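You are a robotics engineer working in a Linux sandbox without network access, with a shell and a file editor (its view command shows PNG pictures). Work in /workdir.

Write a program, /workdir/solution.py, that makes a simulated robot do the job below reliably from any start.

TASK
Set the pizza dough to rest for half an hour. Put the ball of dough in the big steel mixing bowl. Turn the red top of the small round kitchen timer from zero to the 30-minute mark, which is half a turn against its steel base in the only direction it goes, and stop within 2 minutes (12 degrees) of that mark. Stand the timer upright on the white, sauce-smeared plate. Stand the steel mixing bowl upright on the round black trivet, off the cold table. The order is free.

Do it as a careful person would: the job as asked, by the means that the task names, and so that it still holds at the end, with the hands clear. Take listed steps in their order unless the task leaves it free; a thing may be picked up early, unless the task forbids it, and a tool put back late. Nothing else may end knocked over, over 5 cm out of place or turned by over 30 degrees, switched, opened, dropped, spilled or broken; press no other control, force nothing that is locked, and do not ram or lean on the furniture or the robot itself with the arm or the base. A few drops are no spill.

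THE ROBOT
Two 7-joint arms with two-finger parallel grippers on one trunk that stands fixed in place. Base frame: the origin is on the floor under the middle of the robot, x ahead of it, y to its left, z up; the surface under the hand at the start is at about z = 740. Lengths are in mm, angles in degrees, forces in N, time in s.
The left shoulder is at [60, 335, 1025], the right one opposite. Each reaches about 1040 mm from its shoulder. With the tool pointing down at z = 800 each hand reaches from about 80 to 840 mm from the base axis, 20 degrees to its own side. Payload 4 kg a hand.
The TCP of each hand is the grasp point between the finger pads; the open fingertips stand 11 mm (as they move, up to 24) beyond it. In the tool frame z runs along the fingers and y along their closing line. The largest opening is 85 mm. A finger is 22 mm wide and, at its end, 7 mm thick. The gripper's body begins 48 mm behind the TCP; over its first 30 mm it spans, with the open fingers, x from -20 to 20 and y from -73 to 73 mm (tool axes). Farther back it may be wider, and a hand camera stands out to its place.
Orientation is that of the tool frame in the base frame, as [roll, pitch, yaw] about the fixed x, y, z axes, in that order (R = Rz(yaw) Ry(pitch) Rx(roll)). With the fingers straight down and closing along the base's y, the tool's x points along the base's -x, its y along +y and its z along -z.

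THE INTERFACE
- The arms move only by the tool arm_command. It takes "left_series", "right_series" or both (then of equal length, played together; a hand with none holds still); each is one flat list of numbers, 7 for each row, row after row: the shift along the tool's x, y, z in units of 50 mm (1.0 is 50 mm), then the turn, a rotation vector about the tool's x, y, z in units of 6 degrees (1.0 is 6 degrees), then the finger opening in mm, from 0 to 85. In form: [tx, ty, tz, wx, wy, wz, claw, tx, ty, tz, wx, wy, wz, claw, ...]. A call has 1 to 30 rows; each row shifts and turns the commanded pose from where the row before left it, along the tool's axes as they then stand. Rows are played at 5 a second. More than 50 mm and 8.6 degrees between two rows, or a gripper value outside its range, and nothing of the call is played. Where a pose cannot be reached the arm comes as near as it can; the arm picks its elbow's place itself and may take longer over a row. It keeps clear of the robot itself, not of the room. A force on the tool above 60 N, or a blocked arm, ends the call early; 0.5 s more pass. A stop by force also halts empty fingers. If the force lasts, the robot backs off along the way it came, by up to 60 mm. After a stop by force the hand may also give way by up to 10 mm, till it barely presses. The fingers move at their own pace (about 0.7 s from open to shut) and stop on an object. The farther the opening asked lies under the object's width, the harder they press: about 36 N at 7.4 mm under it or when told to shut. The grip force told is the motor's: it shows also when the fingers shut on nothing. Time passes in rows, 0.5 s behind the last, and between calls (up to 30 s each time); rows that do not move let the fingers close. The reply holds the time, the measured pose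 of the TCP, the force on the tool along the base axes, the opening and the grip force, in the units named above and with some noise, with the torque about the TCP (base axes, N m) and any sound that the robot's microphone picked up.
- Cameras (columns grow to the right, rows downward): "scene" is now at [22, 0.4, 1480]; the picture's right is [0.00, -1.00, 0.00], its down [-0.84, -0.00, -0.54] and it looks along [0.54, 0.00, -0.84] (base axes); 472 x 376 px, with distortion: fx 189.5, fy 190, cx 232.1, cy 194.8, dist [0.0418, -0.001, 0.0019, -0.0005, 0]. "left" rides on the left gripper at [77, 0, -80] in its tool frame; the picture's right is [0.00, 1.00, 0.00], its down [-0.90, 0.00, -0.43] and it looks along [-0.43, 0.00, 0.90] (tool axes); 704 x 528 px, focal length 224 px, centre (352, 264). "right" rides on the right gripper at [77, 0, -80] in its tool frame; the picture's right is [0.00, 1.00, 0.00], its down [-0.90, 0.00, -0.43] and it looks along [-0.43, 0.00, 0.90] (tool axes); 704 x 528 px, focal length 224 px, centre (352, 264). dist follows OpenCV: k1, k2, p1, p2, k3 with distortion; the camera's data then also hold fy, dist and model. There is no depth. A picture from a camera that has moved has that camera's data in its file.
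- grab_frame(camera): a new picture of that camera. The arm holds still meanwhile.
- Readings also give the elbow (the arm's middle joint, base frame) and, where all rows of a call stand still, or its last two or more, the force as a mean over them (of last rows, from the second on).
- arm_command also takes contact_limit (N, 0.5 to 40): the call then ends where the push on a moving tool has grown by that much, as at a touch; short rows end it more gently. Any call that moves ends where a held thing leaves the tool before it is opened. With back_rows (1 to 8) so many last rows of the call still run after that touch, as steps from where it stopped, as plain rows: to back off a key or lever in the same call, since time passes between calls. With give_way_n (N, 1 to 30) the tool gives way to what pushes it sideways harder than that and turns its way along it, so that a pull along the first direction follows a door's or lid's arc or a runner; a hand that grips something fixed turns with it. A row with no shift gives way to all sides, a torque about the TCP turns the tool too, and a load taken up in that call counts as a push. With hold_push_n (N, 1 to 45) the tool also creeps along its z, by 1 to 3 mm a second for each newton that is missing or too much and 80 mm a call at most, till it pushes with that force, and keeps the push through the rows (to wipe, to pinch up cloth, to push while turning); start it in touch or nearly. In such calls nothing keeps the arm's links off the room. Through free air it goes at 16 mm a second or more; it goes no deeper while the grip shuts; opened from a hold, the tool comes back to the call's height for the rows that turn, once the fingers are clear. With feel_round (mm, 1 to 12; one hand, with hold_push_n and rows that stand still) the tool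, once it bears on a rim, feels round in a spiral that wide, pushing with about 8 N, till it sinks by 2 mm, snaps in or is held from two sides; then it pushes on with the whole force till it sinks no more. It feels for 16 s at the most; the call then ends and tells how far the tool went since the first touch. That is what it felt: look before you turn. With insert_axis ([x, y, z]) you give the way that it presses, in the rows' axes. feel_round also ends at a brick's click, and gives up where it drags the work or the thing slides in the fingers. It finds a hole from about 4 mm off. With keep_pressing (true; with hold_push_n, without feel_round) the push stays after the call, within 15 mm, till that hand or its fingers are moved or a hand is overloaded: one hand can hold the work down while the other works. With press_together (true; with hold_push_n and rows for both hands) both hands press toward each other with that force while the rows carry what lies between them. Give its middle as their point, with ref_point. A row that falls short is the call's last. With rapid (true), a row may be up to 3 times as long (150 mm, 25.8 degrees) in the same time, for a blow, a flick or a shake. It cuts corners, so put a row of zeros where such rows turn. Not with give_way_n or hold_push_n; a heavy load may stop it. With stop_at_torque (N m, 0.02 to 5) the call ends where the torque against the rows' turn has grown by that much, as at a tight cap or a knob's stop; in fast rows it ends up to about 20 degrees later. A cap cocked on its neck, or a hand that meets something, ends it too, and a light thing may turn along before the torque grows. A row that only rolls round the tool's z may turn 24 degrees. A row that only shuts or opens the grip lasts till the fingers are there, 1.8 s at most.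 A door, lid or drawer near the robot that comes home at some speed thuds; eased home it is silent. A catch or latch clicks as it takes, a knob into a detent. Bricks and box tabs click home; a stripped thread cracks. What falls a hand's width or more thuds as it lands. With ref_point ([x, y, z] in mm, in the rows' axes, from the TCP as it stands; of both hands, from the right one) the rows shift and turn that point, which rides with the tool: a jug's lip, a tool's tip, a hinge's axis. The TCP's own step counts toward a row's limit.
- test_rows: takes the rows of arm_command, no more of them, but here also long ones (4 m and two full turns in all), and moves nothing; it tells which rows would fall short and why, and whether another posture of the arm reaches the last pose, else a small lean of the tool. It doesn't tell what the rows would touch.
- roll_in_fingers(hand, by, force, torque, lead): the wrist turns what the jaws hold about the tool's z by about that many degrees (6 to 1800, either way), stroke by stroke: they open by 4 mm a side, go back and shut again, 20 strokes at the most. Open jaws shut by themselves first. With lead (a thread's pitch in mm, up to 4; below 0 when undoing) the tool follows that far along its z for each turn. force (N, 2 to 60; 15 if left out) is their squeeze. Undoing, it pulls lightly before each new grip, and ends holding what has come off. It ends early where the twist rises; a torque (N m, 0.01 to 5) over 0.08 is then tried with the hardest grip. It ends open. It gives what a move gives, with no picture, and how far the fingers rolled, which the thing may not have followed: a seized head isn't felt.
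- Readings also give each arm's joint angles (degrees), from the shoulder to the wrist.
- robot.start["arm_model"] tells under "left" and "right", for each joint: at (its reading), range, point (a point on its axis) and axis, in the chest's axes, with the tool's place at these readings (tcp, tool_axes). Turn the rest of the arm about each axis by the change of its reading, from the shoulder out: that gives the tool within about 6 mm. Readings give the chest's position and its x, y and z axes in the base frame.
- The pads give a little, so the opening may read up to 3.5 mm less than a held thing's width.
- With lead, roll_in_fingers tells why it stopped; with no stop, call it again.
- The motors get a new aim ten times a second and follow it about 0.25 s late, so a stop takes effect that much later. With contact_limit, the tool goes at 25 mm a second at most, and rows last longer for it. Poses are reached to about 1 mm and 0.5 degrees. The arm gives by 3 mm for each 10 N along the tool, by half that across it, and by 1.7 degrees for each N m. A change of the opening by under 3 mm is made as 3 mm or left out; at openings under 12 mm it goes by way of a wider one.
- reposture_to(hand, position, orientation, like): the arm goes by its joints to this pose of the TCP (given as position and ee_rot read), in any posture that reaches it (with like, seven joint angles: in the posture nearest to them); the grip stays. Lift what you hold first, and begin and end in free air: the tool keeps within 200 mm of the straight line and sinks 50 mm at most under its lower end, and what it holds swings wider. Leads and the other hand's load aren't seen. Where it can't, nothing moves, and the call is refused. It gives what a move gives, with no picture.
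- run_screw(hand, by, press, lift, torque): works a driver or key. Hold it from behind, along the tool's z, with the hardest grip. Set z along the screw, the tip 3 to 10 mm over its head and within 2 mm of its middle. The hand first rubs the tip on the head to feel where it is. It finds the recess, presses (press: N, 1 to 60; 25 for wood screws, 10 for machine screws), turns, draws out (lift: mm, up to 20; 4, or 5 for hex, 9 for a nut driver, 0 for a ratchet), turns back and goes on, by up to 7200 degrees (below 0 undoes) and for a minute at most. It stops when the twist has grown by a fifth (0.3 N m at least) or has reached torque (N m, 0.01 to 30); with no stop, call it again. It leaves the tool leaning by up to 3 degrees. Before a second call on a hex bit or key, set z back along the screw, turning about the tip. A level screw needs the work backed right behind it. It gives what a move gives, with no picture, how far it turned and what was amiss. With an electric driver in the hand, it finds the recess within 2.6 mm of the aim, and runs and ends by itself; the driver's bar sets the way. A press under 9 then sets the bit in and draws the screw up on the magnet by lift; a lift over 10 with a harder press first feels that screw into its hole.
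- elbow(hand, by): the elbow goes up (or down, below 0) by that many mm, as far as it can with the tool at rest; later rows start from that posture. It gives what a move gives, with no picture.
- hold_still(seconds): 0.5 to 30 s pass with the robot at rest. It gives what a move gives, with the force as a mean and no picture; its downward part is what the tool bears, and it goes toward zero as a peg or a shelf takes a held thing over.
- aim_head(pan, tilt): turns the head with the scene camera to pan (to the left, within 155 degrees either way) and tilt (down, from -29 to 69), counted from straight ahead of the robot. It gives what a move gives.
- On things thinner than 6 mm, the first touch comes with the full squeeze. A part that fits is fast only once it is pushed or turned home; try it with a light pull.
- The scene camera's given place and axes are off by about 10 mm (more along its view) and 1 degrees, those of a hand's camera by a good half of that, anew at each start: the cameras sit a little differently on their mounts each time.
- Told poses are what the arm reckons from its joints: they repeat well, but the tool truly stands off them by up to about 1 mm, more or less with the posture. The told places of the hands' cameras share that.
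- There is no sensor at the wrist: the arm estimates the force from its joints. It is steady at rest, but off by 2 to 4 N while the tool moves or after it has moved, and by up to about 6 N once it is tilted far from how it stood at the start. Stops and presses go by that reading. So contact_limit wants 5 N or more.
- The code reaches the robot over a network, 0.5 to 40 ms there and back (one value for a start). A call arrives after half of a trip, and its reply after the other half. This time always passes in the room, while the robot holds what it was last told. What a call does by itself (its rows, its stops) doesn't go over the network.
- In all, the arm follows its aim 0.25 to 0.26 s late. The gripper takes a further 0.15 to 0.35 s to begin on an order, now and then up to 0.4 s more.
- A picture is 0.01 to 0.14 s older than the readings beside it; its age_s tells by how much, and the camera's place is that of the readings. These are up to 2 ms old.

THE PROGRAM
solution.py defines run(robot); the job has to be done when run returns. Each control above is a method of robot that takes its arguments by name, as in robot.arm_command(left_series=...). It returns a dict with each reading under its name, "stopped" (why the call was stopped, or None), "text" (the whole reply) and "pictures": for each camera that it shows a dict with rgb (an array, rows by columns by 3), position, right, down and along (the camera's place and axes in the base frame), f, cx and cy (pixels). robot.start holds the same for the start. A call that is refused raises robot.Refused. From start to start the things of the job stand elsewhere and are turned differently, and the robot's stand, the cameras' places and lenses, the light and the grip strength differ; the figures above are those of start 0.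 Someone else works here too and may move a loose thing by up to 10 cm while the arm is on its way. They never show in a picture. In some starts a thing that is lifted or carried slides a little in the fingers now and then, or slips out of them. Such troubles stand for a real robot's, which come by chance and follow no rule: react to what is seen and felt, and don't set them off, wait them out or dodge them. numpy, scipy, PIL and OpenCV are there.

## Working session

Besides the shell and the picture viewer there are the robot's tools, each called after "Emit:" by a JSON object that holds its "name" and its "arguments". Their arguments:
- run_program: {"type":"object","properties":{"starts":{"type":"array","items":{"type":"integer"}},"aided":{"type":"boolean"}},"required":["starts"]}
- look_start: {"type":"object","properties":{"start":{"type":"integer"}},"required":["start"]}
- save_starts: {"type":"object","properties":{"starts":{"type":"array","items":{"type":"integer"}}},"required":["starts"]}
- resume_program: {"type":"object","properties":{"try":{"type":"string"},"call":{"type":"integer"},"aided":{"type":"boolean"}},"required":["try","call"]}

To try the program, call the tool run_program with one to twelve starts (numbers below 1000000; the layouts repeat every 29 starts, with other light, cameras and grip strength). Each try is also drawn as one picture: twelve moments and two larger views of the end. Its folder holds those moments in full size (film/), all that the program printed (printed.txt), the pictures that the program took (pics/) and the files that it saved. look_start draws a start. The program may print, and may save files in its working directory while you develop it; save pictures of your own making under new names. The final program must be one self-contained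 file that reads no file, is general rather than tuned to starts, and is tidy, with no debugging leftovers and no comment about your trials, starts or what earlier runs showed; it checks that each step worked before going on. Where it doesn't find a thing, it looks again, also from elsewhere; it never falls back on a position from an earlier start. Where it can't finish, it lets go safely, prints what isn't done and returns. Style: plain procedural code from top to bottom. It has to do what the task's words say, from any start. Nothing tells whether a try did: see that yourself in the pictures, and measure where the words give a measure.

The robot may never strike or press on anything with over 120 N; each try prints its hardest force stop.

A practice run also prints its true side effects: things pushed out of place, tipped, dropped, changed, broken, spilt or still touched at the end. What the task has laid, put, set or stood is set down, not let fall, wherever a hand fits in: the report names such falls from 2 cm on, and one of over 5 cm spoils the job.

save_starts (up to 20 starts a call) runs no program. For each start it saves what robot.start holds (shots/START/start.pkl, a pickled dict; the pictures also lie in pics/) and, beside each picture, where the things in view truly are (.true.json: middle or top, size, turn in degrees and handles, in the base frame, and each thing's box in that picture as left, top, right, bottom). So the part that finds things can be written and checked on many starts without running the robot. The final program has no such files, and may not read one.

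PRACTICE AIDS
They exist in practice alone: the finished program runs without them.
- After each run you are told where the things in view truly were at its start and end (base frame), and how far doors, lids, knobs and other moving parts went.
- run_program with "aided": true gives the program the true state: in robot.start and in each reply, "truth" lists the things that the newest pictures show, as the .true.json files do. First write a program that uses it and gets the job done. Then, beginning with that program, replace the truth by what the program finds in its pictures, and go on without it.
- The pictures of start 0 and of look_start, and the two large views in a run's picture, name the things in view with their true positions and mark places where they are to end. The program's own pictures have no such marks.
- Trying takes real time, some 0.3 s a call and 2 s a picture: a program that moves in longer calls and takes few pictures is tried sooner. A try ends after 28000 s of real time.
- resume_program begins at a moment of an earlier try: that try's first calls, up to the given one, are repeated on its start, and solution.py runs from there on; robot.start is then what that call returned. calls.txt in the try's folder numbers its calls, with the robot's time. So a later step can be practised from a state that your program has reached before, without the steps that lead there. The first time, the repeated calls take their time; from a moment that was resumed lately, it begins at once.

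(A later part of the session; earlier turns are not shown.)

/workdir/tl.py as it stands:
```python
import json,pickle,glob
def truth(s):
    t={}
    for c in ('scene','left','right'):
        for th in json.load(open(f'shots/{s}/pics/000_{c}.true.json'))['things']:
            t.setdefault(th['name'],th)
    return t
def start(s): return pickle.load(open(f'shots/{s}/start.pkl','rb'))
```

View /workdir/pics/m0.png

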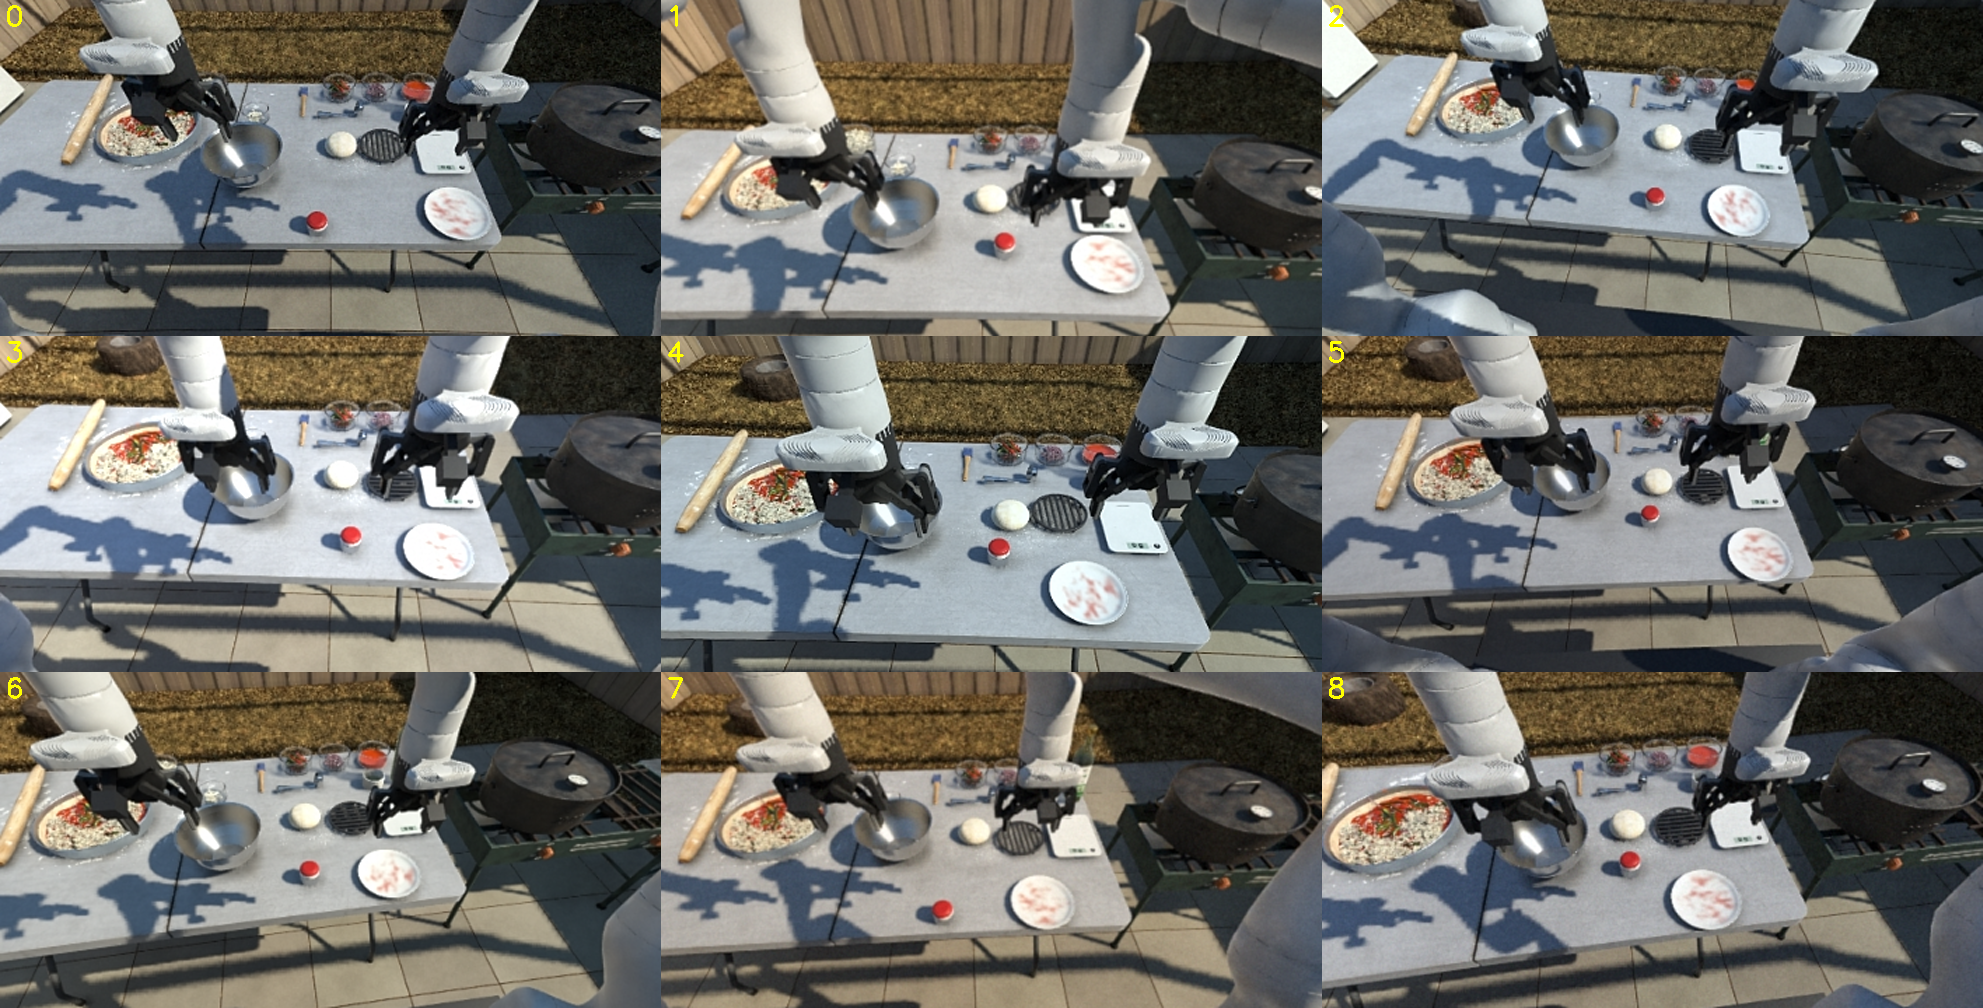

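```bash
cd /workdir; cat > lib0.py <<'E'
import numpy as np, cv2, time, pickle
from scipy.spatial.transform import Rotation as Rot
np.set_printoptions(precision=1, suppress=True, linewidth=160)
S = {}
def unit(v):
    v = np.asarray(v, float); return v / np.linalg.norm(v)
def note(r):
    S['r'] = r
    return r
def pose(h):
    r = S['r']
    return np.array(r[h + '_position'], float), Rot.from_euler('xyz', r[h + '_ee_rot'], degrees=True).as_matrix()
def tool(heading, tilt, spin=0.0):
    """Fingers lean by tilt from straight down toward heading; spin 0 puts the camera on the far (upper) side."""
    return (Rot.from_euler('z', heading, degrees=True) * Rot.from_euler('y', -tilt, degrees=True)
            * Rot.from_euler('x', 180, degrees=True) * Rot.from_euler('z', spin, degrees=True)).as_matrix()
def begin(robot):
    S['robot'] = robot; note(robot.start)
    S['gap'] = {h: (85.0 if robot.start[h+'_grasp_force']<3 and robot.start[h+'_finger_gap']>83 else (0.0 if robot.start[h+'_grasp_force']>3 else robot.start[h+'_finger_gap'])) for h in ('left','right')}
def rows_for(p0, R0, p1, R1, n, gap):
    out = []
    w = Rot.from_matrix(R0.T @ R1).as_rotvec()
    R = R0
    for i in range(n):
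        out += list(R.T @ (p1 - p0) / n / 50) + list(np.degrees(w) / n / 6) + [gap]
        R = R @ Rot.from_rotvec(w / n).as_matrix()
    return [float(x) for x in out]
def move(step=45, turn=8, **kw):
    tg = {h: kw.pop(h) for h in ('left', 'right') if h in kw}
    n = 1
    for h, (p, R) in tg.items():
        p0, R0 = pose(h)
        if R is None: R = R0
        tg[h] = (np.array(p, float), R)
        n = max(n, int(np.ceil(np.linalg.norm(p - p0) / step)), int(np.ceil(np.degrees(Rot.from_matrix(R0.T @ R).magnitude()) / turn)))
    ser = {h: rows_for(*pose(h), p, R, n, S['gap'][h]) for h, (p, R) in tg.items()}
    for i in range(0, n, 30):
        r = note(S['robot'].arm_command(**{h + '_series': s[i * 7:(i + 30) * 7] for h, s in ser.items()}, **kw))
        if r['stopped']: break
    for h,(p,R) in tg.items():
        q,Q=pose(h)
        print('move',h,'t',r['clock'],'at',q,'err',q-p,round(np.degrees(Rot.from_matrix(Q.T@R).magnitude()),1),'F',r[h+'_ft_force'],'T',r[h+'_wrist_torque'],'gap',r[h+'_finger_gap'],r[h+'_grasp_force'],'J',r[h+'_joint angles'],'stop',r['stopped'], r.get('sound',''))
    return r
def grip(h, gap, n=1, **kw):
    S['gap'][h] = float(gap)
    r = note(S['robot'].arm_command(**{h + '_series': [0, 0, 0, 0, 0, 0, float(gap)] * n}, **kw))
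    print('grip',h,gap,'t',r['clock'],'at',r[h+'_position'],'F',r[h+'_ft_force'],'T',r[h+'_wrist_torque'],'gap',r[h+'_finger_gap'],r[h+'_grasp_force'],'stop',r['stopped'])
    return r
def snap(c):
    r = S['robot'].grab_frame(camera=c)
    if 'truth' in r: S['truth']={**S.get('truth',{}), **tr(r)}
    return r['pictures'][c]
def tr(r):
    t=r['truth']
    if isinstance(t,dict): t=t['things']
    return {x['name']:x for x in t}
E
cat > e1.py <<'E'
def run(robot):
    begin(robot)
    print(robot.start['truth'])
    T=tr(robot.start)
    c={k:np.array(v['centre']) for k,v in T.items()}
    r=move(right=(c['kitchen timer']+[0,0,130],tool(180,0)), left=([450,420,1100],tool(150,0)))
    print(r['text']); print(r.keys(), r['pictures'].keys())
    r=robot.grab_frame(camera='right'); print(r['text']); print(r.keys(), r['pictures'].keys())
    move(right=(c['kitchen timer']+[0,0,60],tool(180,0)))
    snap('right')
    move(right=([450,-250,1000],tool(90,0)), left=([500,350,1050],tool(30,0)))
    move(right=([720,-130,900],tool(20,35)), left=([600,300,1000],tool(0,30)))
    snap('right'); snap('left'); snap('scene')
    move(right=([520,-330,950],tool(0,15)))
    snap('right')
    move(right=(c['kitchen timer']+[-50,-50,70],tool(45,60)))
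    snap('right')
E
cat lib0.py e1.py > solution.py
```

```text
(no output)
```

Emit:
{"name": "run_program", "arguments": {"starts": [0], "aided": true}}

```text
start 0: the program ran to its end; ended at 16 s after 13 calls; force stops 0; side effects: none; picture: runs/003_start0/film.png
truly, at the start (base frame, mm): dough ball middle [820.0, -50.0, 765.0]; steel mixing bowl middle [690.0, 276.0, 802.0], turned 62.0 degrees; dial middle [460.0, 31.0, 788.0], turned to 0.0 degrees (shut 0.0, open 355.0); kitchen timer middle [460.0, 31.0, 757.0], turned 78.0 degrees; side plate middle [513.0, -408.0, 750.0], turned -105.0 degrees; trivet middle [828.0, -212.0, 749.0], turned 179.0 degrees
truly, at the end (base frame, mm): dough ball middle [820.0, -50.0, 765.0]; steel mixing bowl middle [690.0, 276.0, 802.0], turned 62.0 degrees; dial middle [460.0, 31.0, 788.0], turned to 0.0 degrees (shut 0.0, open 355.0); kitchen timer middle [460.0, 31.0, 757.0], turned 78.0 degrees; side plate middle [513.0, -408.0, 750.0], turned -105.0 degrees; trivet middle [828.0, -212.0, 749.0], turned 179.0 degrees
truly, parts that move: dial turns from 0 (shut) to 355 (open) degrees: 0 at the start, 0 to 0 on the way, 0 at the end; kitchen scale tare button slides from 0 (shut) to 2 (open) mm: -0 at the start, -0 to -0 on the way, -0 at the end
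7.2, 105.7, 174.9]
left_elbow: [204.2, 595.0, 1319.1]
right_position: [460.3, 29.9, 888.6]
right_ee_rot: [-180.0, 0.0, -180.0]
right_ft_force: [0.8, 0.7, -1.4]
right_wrist_torque: [-0.19, 0.19, -0.04]
right_finger_gap: 85.1
right_grasp_force: 0.0
right_joint angles: [15.1, 50.0, -53.0, 79.2, 40.5, 70.5, 108.5]
right_elbow: [370.1, -253.8, 1298.9]
left joints allow a turn about the tool's z of: [10.0, -360.0]
right joints allow a turn about the tool's z of: [350.0, -80.0]
chest position: [-0.1, 0.1, 1024.7]
chest axes: [[1.0, 0.0, 0.0], [0.0, 1.0, 0.0], [0.0, 0.0, 1.0]]
head pan, tilt: [0.3, 57.2]
dict_keys(['stopped', 'text', 'clock', 'left_position', 'left_ee_rot', 'left_ft_force', 'left_wrist_torque', 'left_finger_gap', 'left_grasp_force', 'left_joint angles', 'left_elbow', 'right_position', 'right_ee_rot', 'right_ft_force', 'right_wrist_torque', 'right_finger_gap', 'right_grasp_force', 'right_joint angles', 'right_elbow', "left joints allow a turn about the tool's z of", "right joints allow a turn about the tool's z of", 'chest position', 'chest axes', 'head pan, tilt', 'truth', 'pictures']) dict_keys([])
taken
dict_keys(['stopped', 'text', 'taken', 'truth', 'pictures']) dict_keys(['right'])
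move right t 4.4 at [459.5  31.6 815.9] err [-0.5  0.6 -1.1] 0.1 F [0.5, 0.9, 2.1] T [-0.17, 0.16, 0.18] gap 85.1 0.0 J [16.6, 55.2, -49.0, 83.3, 44.6, 62.1, 105.3] stop None 
move left t 6.3 at [ 453.6  410.5 1093.3] err [-46.4  60.5  43.3] 107.2 F [1.4, -0.9, 0.8] T [0.18, 0.18, 0.1] gap 85.1 0.0 J [-51.6, 58.1, -118.0, 82.4, 57.7, 117.5, 175.5] stop None 
move right t 6.3 at [458.4 -20.8 849.9] err [   8.4  229.2 -150.1] 73.1 F [0.7, -0.5, 1.3] T [0.09, 0.19, -0.06] gap 85.1 0.1 J [10.6, 47.8, -48.0, 89.7, 39.5, 60.5, 93.7] stop None 
move left t 7.0 at [ 453.5  409.5 1092.4] err [-146.5  109.5   92.4] 138.2 F [0.0, 1.0, 0.9] T [-0.07, -0.05, 0.01] gap 85.1 0.1 J [-51.6, 58.0, -118.1, 83.2, 58.0, 117.2, 175.5] stop None 
move right t 7.0 at [472.4 -26.6 853.2] err [-247.6  103.4  -46.8] 137.2 F [0.4, 0.8, 0.4] T [-0.14, 0.04, -0.07] gap 85.1 0.2 J [8.0, 47.5, -47.6, 89.3, 37.3, 58.5, 90.7] stop None 
move right t 11.7 at [ 519.5 -328.8  950.8] err [-0.5  1.2  0.8] 0.3 F [0.3, 1.5, 0.8] T [-0.33, 0.1, -0.17] gap 85.1 0.2 J [-8.7, 17.2, -11.3, 107.6, 6.1, 40.6, -5.9] stop None 
move right t 16.1 at [ 450.2 -134.7  873. ] err [  40.2 -115.7   46. ] 23.4 F [-0.3, 0.4, 0.3] T [-0.08, 0.1, -0.1] gap 85.1 0.0 J [-19.4, 37.9, -55.6, 144.7, -31.7, -39.6, 43.4] stop None
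```

```bash
cd /workdir; ls -R runs/003_start0; cat runs/003_start0/calls.txt | cut -c1-600; head -c 2500 runs/003_start0/printed.txt
```

```text
runs/003_start0:
calls.txt
film
film.png
pics
printed.txt
solution.py

runs/003_start0/film:
00_0s.png
01_0s.png
02_6s.png
03_6s.png
04_6s.png
05_7s.png
06_7s.png
07_16s.png
08_16s.png
09_16s.png
10_16s.png
11_16s.png

runs/003_start0/pics:
000_left.json
000_left.png
000_right.json
000_right.png
000_scene.json
000_scene.png
002_right.json
002_right.png
004_right.json
004_right.png
008_right.json
008_right.png
009_left.json
009_left.png
010_scene.json
010_scene.png
012_right.json
012_right.png
015_right.json
015_right.png
1 3.5 s arm_command
2 3.5 s grab_frame
3 4.4 s arm_command
4 4.5 s grab_frame
5 6.3 s arm_command
6 7.0 s arm_command
7 7.0 s grab_frame
8 7.1 s grab_frame
9 7.1 s grab_frame
10 11.7 s arm_command
11 11.8 s grab_frame
12 16.1 s arm_command
13 16.1 s grab_frame
[{'name': 'dough ball', 'centre': [820.0, -50.0, 765.0], 'corners': [[880.0, -50.0, 763.0], [820.0, 10.0, 763.0], [760.0, -50.0, 763.0], [820.0, -110.0, 763.0]], 'top_z': 797.0}, {'name': 'steel mixing bowl', 'centre': [690.0, 276.0, 802.0], 'size': [260.0, 256.0, 125.0], 'yaw': 62.0, 'tilt': 0, 'foot_top_z': [740.0, 865.0]}, {'name': 'dial', 'centre': [460.0, 31.0, 788.0], 'moves': 'turns', 'axis': [0.0, 0.0, -1.0], 'pivot': [460.0, 31.0, 779.0], 'now': 0.0, 'shut_open': [0.0, 355.0]}, {'name': 'kitchen timer', 'centre': [460.0, 31.0, 757.0], 'size': [62.0, 62.0, 34.0], 'yaw': 78.0, 'tilt': 0, 'foot_top_z': [740.0, 774.0]}, {'name': 'side plate', 'centre': [513.0, -408.0, 750.0], 'size': [200.0, 197.0, 20.0], 'yaw': -105.0, 'tilt': 0, 'foot_top_z': [740.0, 760.0]}, {'name': 'trivet', 'centre': [828.0, -212.0, 749.0], 'size': [180.0, 180.0, 18.0], 'yaw':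 179.0, 'tilt': 0, 'foot_top_z': [740.0, 758.0]}]
move left t 3.5 at [ 449.7  418.5 1099.9] err [-0.3 -1.5 -0.1] 0.3 F [1.1, 1.0, 0.4] T [-0.13, 0.0, -0.09] gap 85.1 0.0 J [-58.9, 46.5, -104.2, 81.8, 47.2, 105.7, 174.9] stop None 
move right t 3.5 at [460.3  29.9 888.6] err [ 0.3 -1.1  1.6] 0.0 F [0.8, 0.7, -1.4] T [-0.19, 0.19, -0.04] gap 85.1 0.0 J [15.1, 50.0, -53.0, 79.2, 40.5, 70.5, 108.5] stop None 
clock: 3.5
left_position: [449.7, 418.5, 1099.9]
left_ee_rot: [179.8, 0.2, 150.2]
left_ft_force: [1.1, 1.0, 0.4]
left_wrist_torque: [-0.13, 0.0, -0.09]
left_finger_gap: 85.1
left_grasp_force: 0.0
left_joint angles: [-58.9, 46.5, -104.2, 81.8, 47.2, 105.7, 174.9]
left_elbow: [204.2, 595.0, 1319.1]
right_position: [460.3, 29.9, 888.6]
right_ee_rot: [-180.0, 0.0, -180.0]
right_ft_force: [0.8, 0.7, -1.4]
right_wrist_torque: [-0.19, 0.19, -0.04]
right_finger_gap: 85.1
right_grasp_force: 0.0
right_joint angles: [15.1, 50.0, -53.0, 79.2, 40.5, 70.5, 108.5]
right_elbow: [370.1, -253.8, 1298.9]
left joints allow a turn about the tool's z of: [10.0, -360.0]
right joints allow a turn about the tool's z of: [350.0, -80.0]
chest position: [-0.1, 0.1, 1024.7]
chest axes: [[1.0, 0.0, 0.0], [0.0, 1.0, 0.0], [0.0, 0.0, 1.0]]
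head pan, tilt: [0.3, 57.2]
dict_keys(['stopped', 'text', 'clock', 'left_position', 'left_ee_rot', 'left_ft_force', 'left_wrist_torque', 'left_finger_gap', 'left_grasp_force', 'left_joint angles', 'left_elbow', 'right_position', 'right_ee_rot', 'right_ft_force', 'right_wrist_torque', 'right_finger_gap', 'right_grasp_force', 'right_joint angles', 'right_elbow', "left joints allow a turn about the tool's
```

View /workdir/runs/003_start0/film.png

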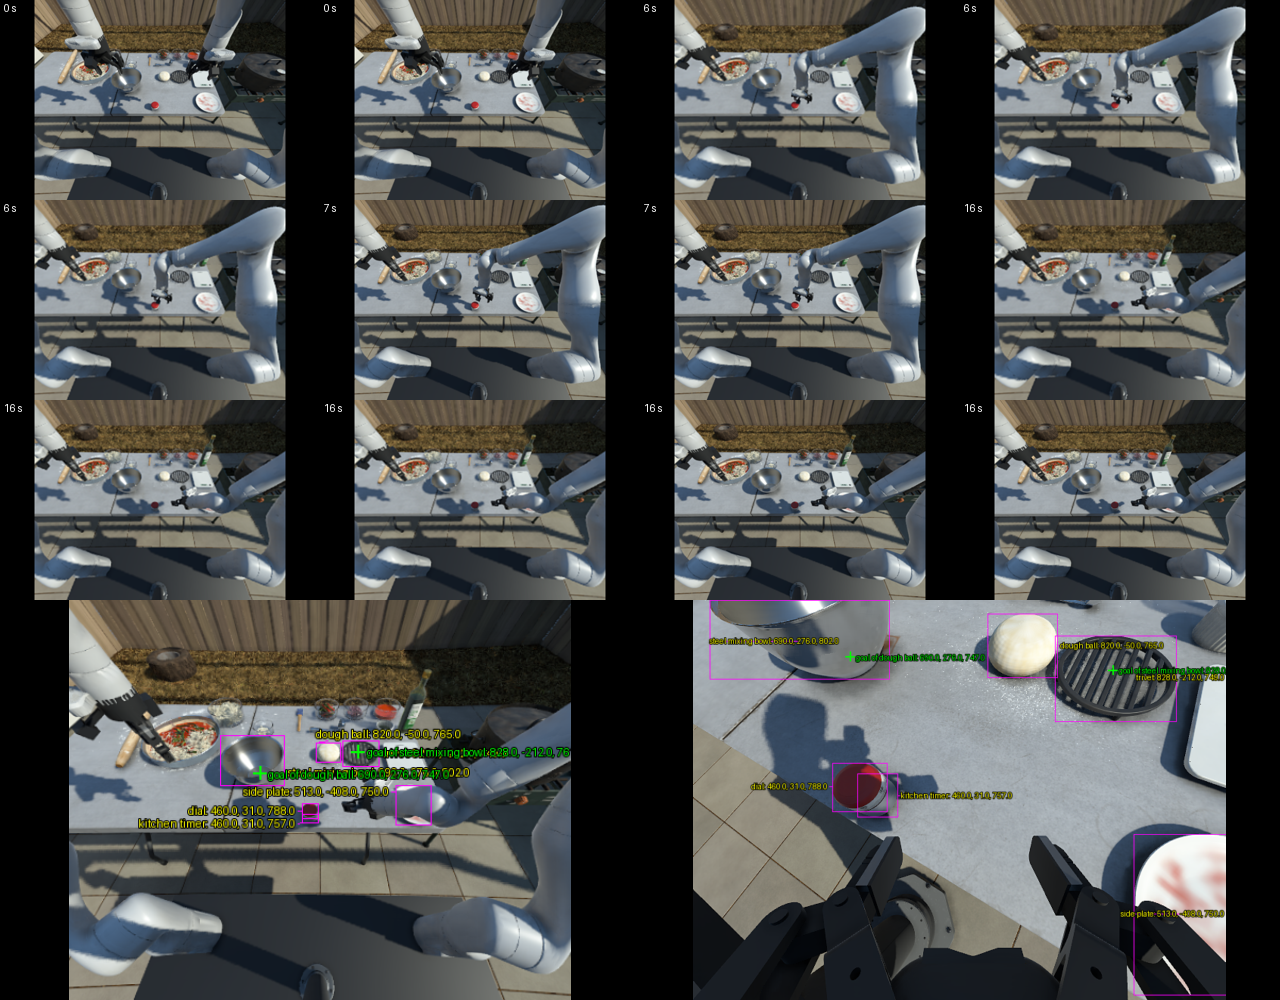

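```bash
cd /workdir; cat > mont.py <<'E'
import sys,cv2,numpy as np
# usage: mont.py out cols scale file[:x0,y0,x1,y1] ...
out,cols,sc=sys.argv[1],int(sys.argv[2]),float(sys.argv[3])
ims=[]
for a in sys.argv[4:]:
    f,*c=a.split(':'); im=cv2.imread(f)
    if c:
        x0,y0,x1,y1=map(int,c[0].split(',')); im=im[y0:y1,x0:x1]
    im=cv2.resize(im,None,fx=sc,fy=sc,interpolation=cv2.INTER_CUBIC if sc>1 else cv2.INTER_AREA)
    if ims and im.shape!=ims[0].shape: 
        s=min(ims[0].shape[0]/im.shape[0],ims[0].shape[1]/im.shape[1]); im=cv2.resize(im,None,fx=s,fy=s,interpolation=cv2.INTER_CUBIC)
        b=np.zeros_like(ims[0]); im=im[:b.shape[0],:b.shape[1]]; b[:im.shape[0],:im.shape[1]]=im; im=b
    p=f.split('/'); cv2.putText(im,(p[1] +' ' if len(p)>2 else '')+p[-1][:-4],(3,13),0,0.45,(0,255,255),1)
    ims.append(im)
while len(ims)%cols: ims.append(np.zeros_like(ims[0]))
cv2.imwrite(out,np.vstack([np.hstack(ims[i:i+cols]) for i in range(0,len(ims),cols)]))
E
P=runs/003_start0/pics; python3 mont.py pics/a.png 2 1 $P/002_right.png $P/004_right.png $P/012_right.png $P/015_right.png:150,0,560,310
```

```text
(no output)
```

View /workdir/pics/a.png

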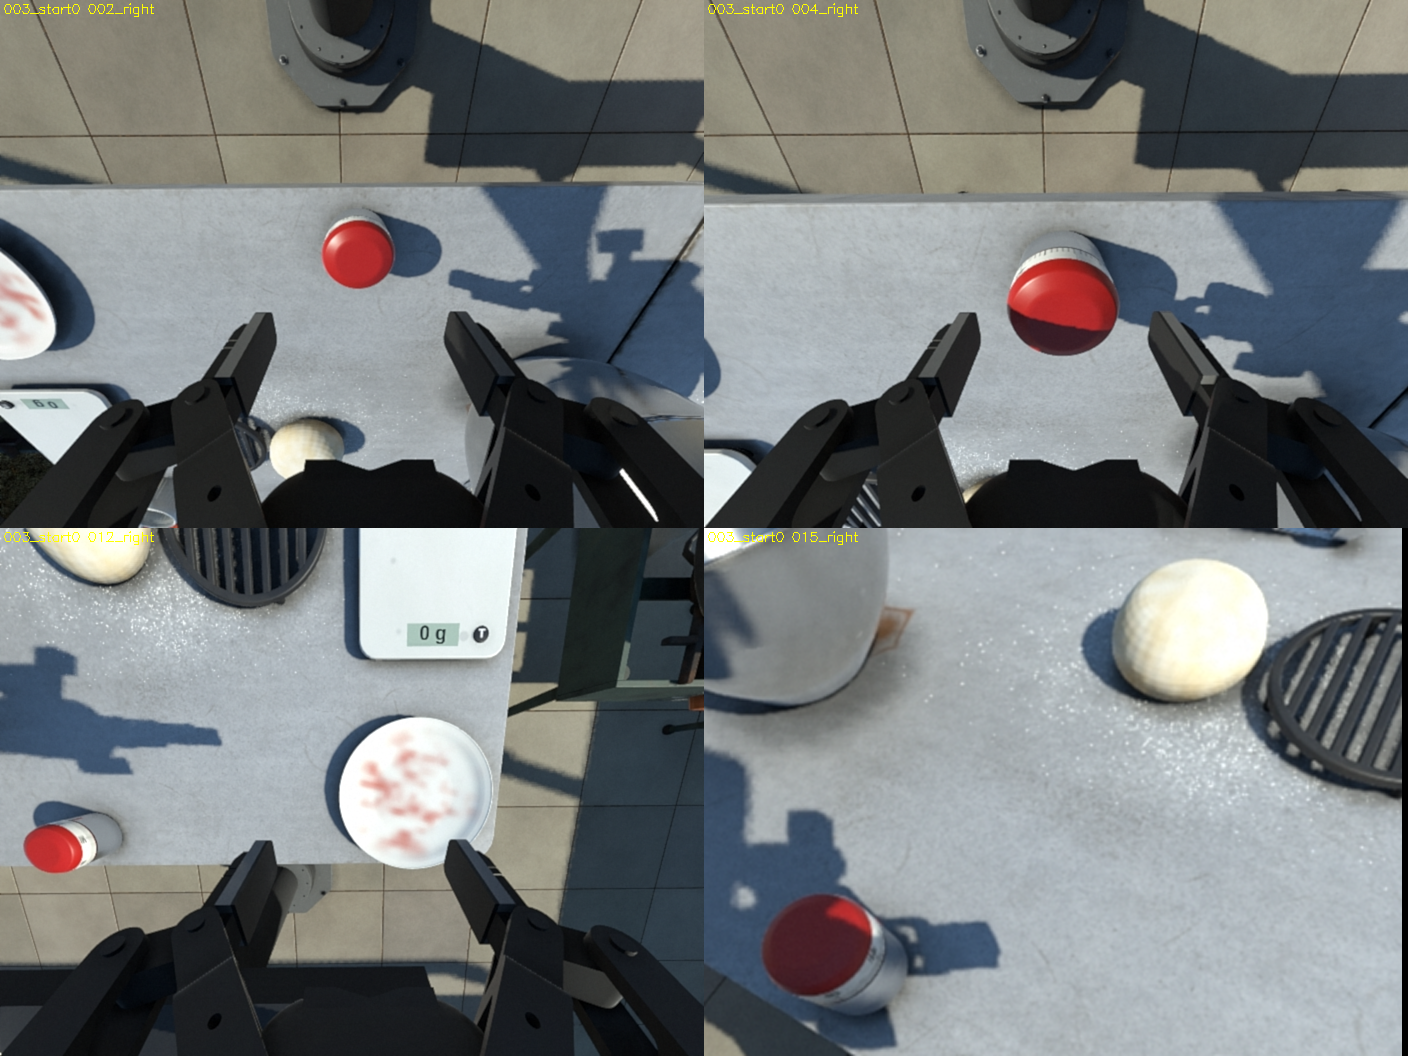

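```bash
cd /workdir; cat > kin.py <<'E'
def rotm(a, t):
    K = np.array([[0, -a[2], a[1]], [a[2], 0, -a[0]], [-a[1], a[0], 0]])
    return np.eye(3) + np.sin(t) * K + (1 - np.cos(t)) * K @ K
def fk(h, q):
    m = S['model'][h]
    R, t = np.eye(3), np.array([0, 0, 1024.8])
    pts, axs = [], []
    for a, p, d in zip(m['axis'], m['point'], np.radians(np.subtract(q, m['at']))):
        a, p = unit(a), np.array(p)
        pts.append(R @ p + t); axs.append(R @ a)
        Q = rotm(a, d)
        R, t = R @ Q, R @ (p - Q @ p) + t
    return R @ m['tcp'] + t, R @ np.array(m['tool_axes']).T, np.array(pts), np.array(axs)
def ik(h, p, R, q0, it=60, pull=0.0):
    q = np.array(q0, float); lim = np.array(S['model'][h]['range']) + [3, -3]
    for i in range(it):
        p0, R0, pts, axs = fk(h, q)
        e = np.r_[(p - p0) / 300, Rot.from_matrix(R @ R0.T).as_rotvec()]
        if np.linalg.norm(e) < 1e-3: break
        J = np.vstack([np.cross(axs, p0 - pts).T / 300, axs.T])
        dq = J.T @ np.linalg.solve(J @ J.T + 1e-3 * np.eye(6), e)
        stuck=((q<=lim[:,0])&(dq<0))|((q>=lim[:,1])&(dq>0))
        if stuck.any():
            J=J*~stuck; dq = J.T @ np.linalg.solve(J @ J.T + 1e-3 * np.eye(6), e)
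        dq = np.degrees(dq); dq *= min(1, 20 / np.abs(dq).max())
        q = np.clip(q + dq, lim[:, 0], lim[:, 1])
    return q, np.linalg.norm(e)
E
cat lib0.py kin.py > libk.py; python3 -c "
from libk import *
from tl import *
d=start(0); S['model']=d['arm_model']
for h in ('left','right'):
    p,R,pts,axs=fk(h,np.zeros(7)); print(p,R.round(2)); print(np.c_[pts,axs])
for s in range(0,40,3):
    d=start(s)
    print(d['left_joint angles'],d['right_joint angles'], fk('left',d['left_joint angles'])[0]-d['left_position'])
print(fk('right',[-19.4, 37.9, -55.6, 144.7, -31.7, -39.6, 43.4])[0])
"
```

```text
[  60.   328.7 2069.4] [[-1.  0.  0.]
 [-0. -1.  0.]
 [ 0.  0.  1.]]
[[  60.   330.   896.4    0.     0.    -1. ]
 [  60.   335.4 1024.8    0.     1.     0. ]
 [  60.   341.8 1235.2   -0.    -0.     1. ]
 [  60.   335.4 1445.6   -0.     1.    -0. ]
 [  60.1  329.  1654.    -0.     0.     1. ]
 [  60.   328.8 1759.9   -0.     1.    -0. ]
 [  60.   328.7 1927.4    0.     0.     1. ]]
[  59.9 -328.5 2069.5] [[-1. -0. -0.]
 [ 0. -1.  0.]
 [-0.  0.  1.]]
[[  60.  -330.   896.4    0.     0.     1. ]
 [  60.  -335.4 1024.8   -0.     1.     0. ]
 [  60.  -341.7 1235.2    0.    -0.    -1. ]
 [  59.9 -335.3 1445.6    0.     1.    -0. ]
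 [  60.  -328.9 1654.     0.    -0.    -1. ]
 [  59.9 -328.8 1760.     0.     1.    -0. ]
 [  59.9 -328.6 1927.5    0.    -0.    -1. ]]
[-2.5, 7.7, -23.9, 79.5, 3.1, 93.4, 159.0] [-30.9, 22.1, -74.3, 83.8, 21.2, 89.9, 137.7] [0.1 0.1 0.2]
[-6.5, 13.1, -36.6, 81.4, 7.8, 88.0, 150.4] [32.8, 8.3, -4.2, 74.7, 0.7, 97.2, 143.5] [-0.5 -0.3 -0.1]
[-2.0, 10.3, -27.7, 75.5, 4.7, 95.3, 155.1] [-33.4, 19.5, -72.0, 86.8, 18.4, 87.1, 141.7] [-0.2  0.3  0.2]
[-13.3, 14.8, -47.7, 73.3, 11.0, 96.5, 147.8] [-29.5, 30.2, -68.4, 79.6, 27.9, 88.4, 143.3] [ 0.2  0.5 -0.4]
[35.4, 26.2, 70.6, 78.9, -24.5, 91.6, -147.5] [35.4, 10.1, -3.0, 77.3, 0.4, 92.7, 141.5] [-0.1  0.2  0.1]
[26.5, 0.8, -3.3, 81.8, 0.1, 97.5, 150.2] [39.8, 12.7, -0.3, 75.0, 0.1, 92.4, 139.9] [0.2 0.3 0.4]
[-1.0, 9.9, -25.9, 74.0, 4.3, 97.0, 156.0] [3.4, 19.1, -34.4, 79.2, 10.7, 85.0, 142.7] [-0.2 -0.4  0.2]
[-14.7, 18.6, -52.3, 85.4, 14.8, 83.1, 142.0] [4.9, 16.9, -30.8, 71.0, 8.6, 94.2, 146.1] [0.3 0.5 0.2]
[1.2, 13.6, -28.3, 83.1, 6.4, 84.9, 150.6] [14.4, 19.7, -23.3, 70.0, 7.7, 91.7, 143.8] [-0.1  0.1 -0.2]
[28.5, -0.2, -0.3, 82.1, 0.0, 98.1, 151.2] [37.1, 10.4, -1.3, 78.0, 0.2, 91.7, 141.6] [-0.1 -0.1  0.4]
[-42.9, 26.0, -91.8, 83.5, 26.3, 96.6, 134.1] [-14.7, 15.8, -49.5, 81.1, 11.9, 88.4, 146.0] [-0.3  0.3  0. ]
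[-6.9, 13.5, -37.8, 79.6, 8.2, 89.7, 149.9] [6.1, 19.9, -32.5, 77.9, 10.5, 85.3, 142.1] [ 0.1 -0.2 -0. ]
[-23.3, 8.2, -46.2, 79.3, 5.9, 94.9, 157.8] [38.7, 11.9, -0.9, 74.3, 0.2, 93.8, 140.4] [0.3 0.2 0.3]
[-24.7, 9.0, -48.0, 88.3, 6.7, 85.7, 156.6] [0.6, 16.1, -33.8, 76.2, 8.8, 90.3, 146.7] [-0.1  0.3 -0.5]
[ 450.6 -134.8  873. ]
```

```bash
cd /workdir; cat >> kin.py <<'E'
SH={'left':np.array([60,335,1025.]),'right':np.array([60,-335,1025.])}
def hd(h,p): return np.degrees(np.arctan2(p[1]-SH[h][1],p[0]-SH[h][0]))
def planar(h,p,R):
    sg=1 if h=='left' else -1
    w=np.array(p)-R[:,2]*310
    return ik(h,np.array(p,float),R,[-sg*hd(h,w),30,0,90,0,50,0])
def repo(h,p,R,like=None):
    if like is None: like=planar(h,p,R)[0]
    r=note(S['robot'].reposture_to(hand=h,position=[float(x) for x in p],orientation=[float(x) for x in Rot.from_matrix(R).as_euler('xyz',degrees=True)],like=[float(x) for x in like]))
    print('repo',h,r['clock'],r[h+'_position'],r[h+'_joint angles'],like,r['stopped'])
    return r
def still(h,s=0.5):
    r=note(S['robot'].hold_still(seconds=s)); print('still',r['clock'],r[h+'_position'],r[h+'_ee_rot'],{k:v for k,v in r.items() if h in k and ('force' in k or 'torque' in k or 'gap' in k)}); return r
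E
cat > e2.py <<'E'
def run(robot):
    begin(robot); S['model']=robot.start['arm_model']
    T=tr(robot.start)
    c={k:np.array(v['centre']) for k,v in T.items()}
    repo('left',[520,330,1080],tool(0,25))
    repo('right',[520,-330,1080],tool(0,25))
    snap('right'); snap('left'); snap('scene')
    t=c['kitchen timer']; H=hd('right',t)
    move(right=(t+[0,-10,90],tool(90,40)))
    move(right=(t+[0,-70,10],tool(90,65)))
    snap('right')
    move(right=(t+[0,-70,90],tool(90,40)))
    move(right=([480,-330,1000],tool(0,15)), left=(c['steel mixing bowl']+[-60,0,170],tool(0,25)))
    snap('left')
    d=c['dough ball']; H=hd('left',d); R=tool(H,32)
    move(left=(d-R[:,2]*150,R)); snap('left')
    move(left=(d-R[:,2]*50,R)); snap('left')
    for k in (30,20,10,0,-8):
        move(left=(d-R[:,2]*k,R),step=5)
    snap('left'); snap('right'); print(S['truth']['dough ball'])
    for g in (70,60,50,40): grip('left',g,3)
    snap('left'); snap('right'); print(S['truth']['dough ball'])
    move(left=(pose('left')[0]+[0,0,40],R),step=8)
    still('left')
    snap('left'); snap('right'); print(S['truth']['dough ball'])
E
cat lib0.py kin.py e2.py > solution.py
```

```text
(no output)
```

Emit:
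{"name": "run_program", "arguments": {"starts": [0], "aided": true}}

```text
start 0: the program ran to its end; ended at 48 s after 32 calls; force stops 0; side effects: dough ball is still touched; picture: runs/004_start0/film.png
truly, at the start (base frame, mm): dough ball middle [820.0, -50.0, 765.0]; steel mixing bowl middle [690.0, 276.0, 802.0], turned 62.0 degrees; dial middle [460.0, 31.0, 788.0], turned to 0.0 degrees (shut 0.0, open 355.0); kitchen timer middle [460.0, 31.0, 757.0], turned 78.0 degrees; side plate middle [513.0, -408.0, 750.0], turned -105.0 degrees; trivet middle [828.0, -212.0, 749.0], turned 179.0 degrees
truly, at the end (base frame, mm): dough ball middle [831.0, -56.0, 765.0]; steel mixing bowl middle [690.0, 276.0, 802.0], turned 62.0 degrees; dial middle [457.0, -26.0, 788.0], turned to 0.0 degrees (shut 0.0, open 355.0); kitchen timer middle [457.0, -26.0, 757.0], turned 78.0 degrees; side plate middle [513.0, -408.0, 750.0], turned -105.0 degrees; trivet middle [828.0, -212.0, 749.0], turned 179.0 degrees; sauce ladle middle [1020.0, -50.0, 770.0], turned -82.0 degrees; pastry brush middle [1120.0, 110.0, 746.0], turned 0.0 degrees; pepper bowl middle [1175.0, -50.0, 769.0], turned -90.0 degrees; kitchen scale tare button middle [704.0, -475.0, 759.0], slid to -0.0 (shut 0.0, open 2.0); oil ramekin middle [1005.0, -360.0, 763.0], turned -90.0 degrees; kitchen scale middle [790.0, -420.0, 749.0], turned -90.0 degrees; onion bowl middle [1180.0, -220.0, 769.0], turned -90.0 degrees
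truly, parts that move: dial turns from 0 (shut) to 355 (open) degrees: 0 at the start, 0 to 0 on the way, 0 at the end; kitchen scale tare button slides from 0 (shut) to 2 (open) mm: -0 at the start, -0 to -0 on the way, -0 at the end
.05] gap 85.1 0.1 J [22.4, 50.7, -8.3, 65.7, 11.7, 31.9, -7.3] stop None 
move left t 31.5 at [796.4 -38.5 807. ] err [ 0.  -0.5 -0.4] 0.2 F [1.3, 0.0, -0.7] T [0.05, 0.03, -0.01] gap 85.1 0.1 J [23.2, 64.4, -8.3, 52.3, 11.5, 31.9, -5.7] stop None 
move left t 32.8 at [805.6 -43.4 791.8] err [-0.2 -0.6  1.4] 0.2 F [-0.1, 1.5, 3.1] T [0.05, 0.25, -0.06] gap 85.1 0.6 J [23.4, 67.2, -8.3, 48.8, 11.4, 32.6, -5.3] stop None 
move left t 34.0 at [810.1 -45.3 786. ] err [-0.4 -0.1  4. ] 0.4 F [-2.2, 1.0, 6.0] T [0.03, 0.14, 0.1] gap 85.6 0.2 J [23.7, 68.4, -7.9, 47.3, 11.4, 32.6, -5.7] stop None 
move left t 35.1 at [815.9 -48.3 778.8] err [ 0.6 -0.7  5.3] 0.2 F [-3.8, 1.2, 11.4] T [0.03, 0.26, -0.05] gap 85.6 0.4 J [23.9, 70.1, -7.9, 44.4, 11.3, 33.9, -5.4] stop None 
move left t 36.2 at [821.2 -51.  771.9] err [ 1.2 -1.   6.9] 0.6 F [-5.4, 2.7, 18.0] T [-0.05, 0.28, -0.13] gap 85.6 1.7 J [24.0, 71.6, -7.9, 42.6, 11.3, 33.7, -5.1] stop None 
move left t 37.3 at [825.5 -52.8 766.3] err [ 1.7 -0.9  8.1] 0.5 F [-6.6, 4.2, 22.8] T [-0.28, 0.03, -0.06] gap 86.0 1.7 J [23.8, 73.1, -8.5, 40.0, 11.1, 35.1, -4.0] stop None 
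{'name': 'dough ball', 'centre': [830.0, -55.0, 762.0], 'corners': [[886.0, -74.0, 762.0], [858.0, 6.0, 750.0], [770.0, -35.0, 767.0], [811.0, -118.0, 748.0]], 'top_z': 795.0}
grip left 70 t 39.1 at [826.0, -53.4, 767.5] F [-4.9, 1.3, 23.8] T [0.05, 0.1, -0.07] gap 73.1 14.1 stop None
grip left 60 t 41.3 at [827.2, -53.7, 768.5] F [-5.0, 0.6, 23.5] T [0.13, 0.0, 0.02] gap 62.8 13.5 stop None
grip left 50 t 43.5 at [828.2, -53.9, 769.6] F [-3.9, 1.1, 23.3] T [0.04, 0.09, -0.17] gap 53.1 14.7 stop None
grip left 40 t 45.2 at [828.3, -53.9, 770.7] F [-3.4, 1.7, 24.8] T [-0.02, 0.03, -0.22] gap 43.7 18.5 stop None
{'name': 'dough ball', 'centre': [837.0, -59.0, 763.0], 'corners': [[905.0, -62.0, 758.0], [814.0, 0.0, 750.0], [768.0, -57.0, 768.0], [850.0, -123.0, 752.0]], 'top_z': 799.0}
move left t 47.3 at [822.6 -50.4 777.7] err [ -5.7   3.5 -33. ] 2.2 F [0.0, -1.6, -3.8] T [0.31, 0.01, -0.1] gap 41.6 7.4 J [24.3, 72.9, -8.1, 36.7, 10.8, 40.9, -4.4] stop None 
still 48.3 [822.7, -50.4, 778.8] [-179.7, -29.9, -26.6] {'left_ft_force': [-0.3, -1.3, -3.1], 'left_mean force': [-0.1, -1.43, -3.53], 'left_wrist_torque': [0.3, 0.03, -0.1], 'left_finger_gap': 41.6, 'left_grasp_force': 6.5}
{'name': 'dough ball', 'centre': [831.0, -56.0, 765.0], 'corners': [[900.0, -58.0, 757.0], [804.0, 3.0, 759.0], [763.0, -55.0, 769.0], [844.0, -119.0, 753.0]], 'top_z': 802.0}
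```

```bash
cd /workdir; head -12 runs/004_start0/printed.txt; P=runs/004_start0/pics; ls $P | grep png | tr '\n' ' '; python3 mont.py pics/a.png 3 0.9 $(ls $P/*.png | grep -v 000_ | head -6);  python3 mont.py pics/b.png 3 0.8 $(ls $P/*_left.png | tail -4) $(ls $P/*_right.png | tail -3 | sed -n '1p;3p' | sed 's/$/:0,0,300,225/')
```

```text
repo left 8.7 [520.1, 329.8, 1079.6] [-3.2, 3.8, -3.3, 101.8, 0.4, 49.5, 0.1] [ -0.4   3.6  -0.1 102.   -0.1  49.4   0.3] None
repo right 16.3 [519.8, -330.1, 1080.3] [-8.3, 3.8, -8.8, 101.7, 1.2, 49.6, -1.1] [ -0.4   3.6  -0.1 102.   -0.1  49.4   0.3] None
move right t 20.1 at [458.9  21.6 848.3] err [-1.1  0.6  1.3] 0.3 F [0.7, -0.8, -1.0] T [0.19, 0.26, -0.24] gap 85.1 0.0 J [-6.7, 47.4, -42.0, 108.9, -25.6, 18.1, 93.2] stop None 
move right t 22.3 at [460.2 -39.7 765.7] err [ 0.2 -0.7 -1.3] 0.3 F [-1.1, 0.4, -0.6] T [-0.05, 0.07, -0.45] gap 85.1 0.0 J [-36.1, 86.9, -57.9, 110.4, -13.4, 14.0, 118.9] stop None 
move right t 23.7 at [459.4 -39.1 846.7] err [-0.6 -0.1 -0.3] 0.5 F [0.0, 0.5, -0.4] T [-0.23, 0.1, -0.14] gap 85.1 0.0 J [-16.0, 46.9, -43.7, 112.3, -23.7, 20.5, 97.0] stop None 
move left t 26.7 at [630.3 275.8 972.9] err [ 0.3 -0.2  0.9] 0.3 F [0.9, 0.5, -0.7] T [-0.02, -0.04, -0.05] gap 85.1 0.0 J [5.1, 24.0, -2.4, 95.8, 6.5, 35.6, -11.8] stop None 
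move right t 26.7 at [ 481.5 -329.8 1000.2] err [1.5 0.2 0.2] 0.6 F [0.9, 1.6, -0.1] T [-0.43, 0.31, -0.09] gap 85.1 0.0 J [-2.1, 8.1, -2.0, 108.9, 0.0, 47.5, 0.3] stop None 
move left t 29.6 at [750.  -12.8 893.1] err [0.9 1.3 0.9] 0.4 F [1.0, -0.5, 0.6] T [0.07, 0.02, -0.05] gap 85.1 0.1 J [22.4, 50.7, -8.3, 65.7, 11.7, 31.9, -7.3] stop None 
move left t 31.5 at [796.4 -38.5 807. ] err [ 0.  -0.5 -0.4] 0.2 F [1.3, 0.0, -0.7] T [0.05, 0.03, -0.01] gap 85.1 0.1 J [23.2, 64.4, -8.3, 52.3, 11.5, 31.9, -5.7] stop None 
move left t 32.8 at [805.6 -43.4 791.8] err [-0.2 -0.6  1.4] 0.2 F [-0.1, 1.5, 3.1] T [0.05, 0.25, -0.06] gap 85.1 0.6 J [23.4, 67.2, -8.3, 48.8, 11.4, 32.6, -5.3] stop None 
move left t 34.0 at [810.1 -45.3 786. ] err [-0.4 -0.1  4. ] 0.4 F [-2.2, 1.0, 6.0] T [0.03, 0.14, 0.1] gap 85.6 0.2 J [23.7, 68.4, -7.9, 47.3, 11.4, 32.6, -5.7] stop None 
move left t 35.1 at [815.9 -48.3 778.8] err [ 0.6 -0.7  5.3] 0.2 F [-3.8, 1.2, 11.4] T [0.03, 0.26, -0.05] gap 85.6 0.4 J [23.9, 70.1, -7.9, 44.4, 11.3, 33.9, -5.4] stop None 
000_left.png 000_right.png 000_scene.png 005_right.png 006_left.png 007_scene.png 011_right.png 014_left.png 017_left.png 019_left.png 026_left.png 027_right.png 033_left.png 034_right.png 038_left.png 039_right.png 
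```

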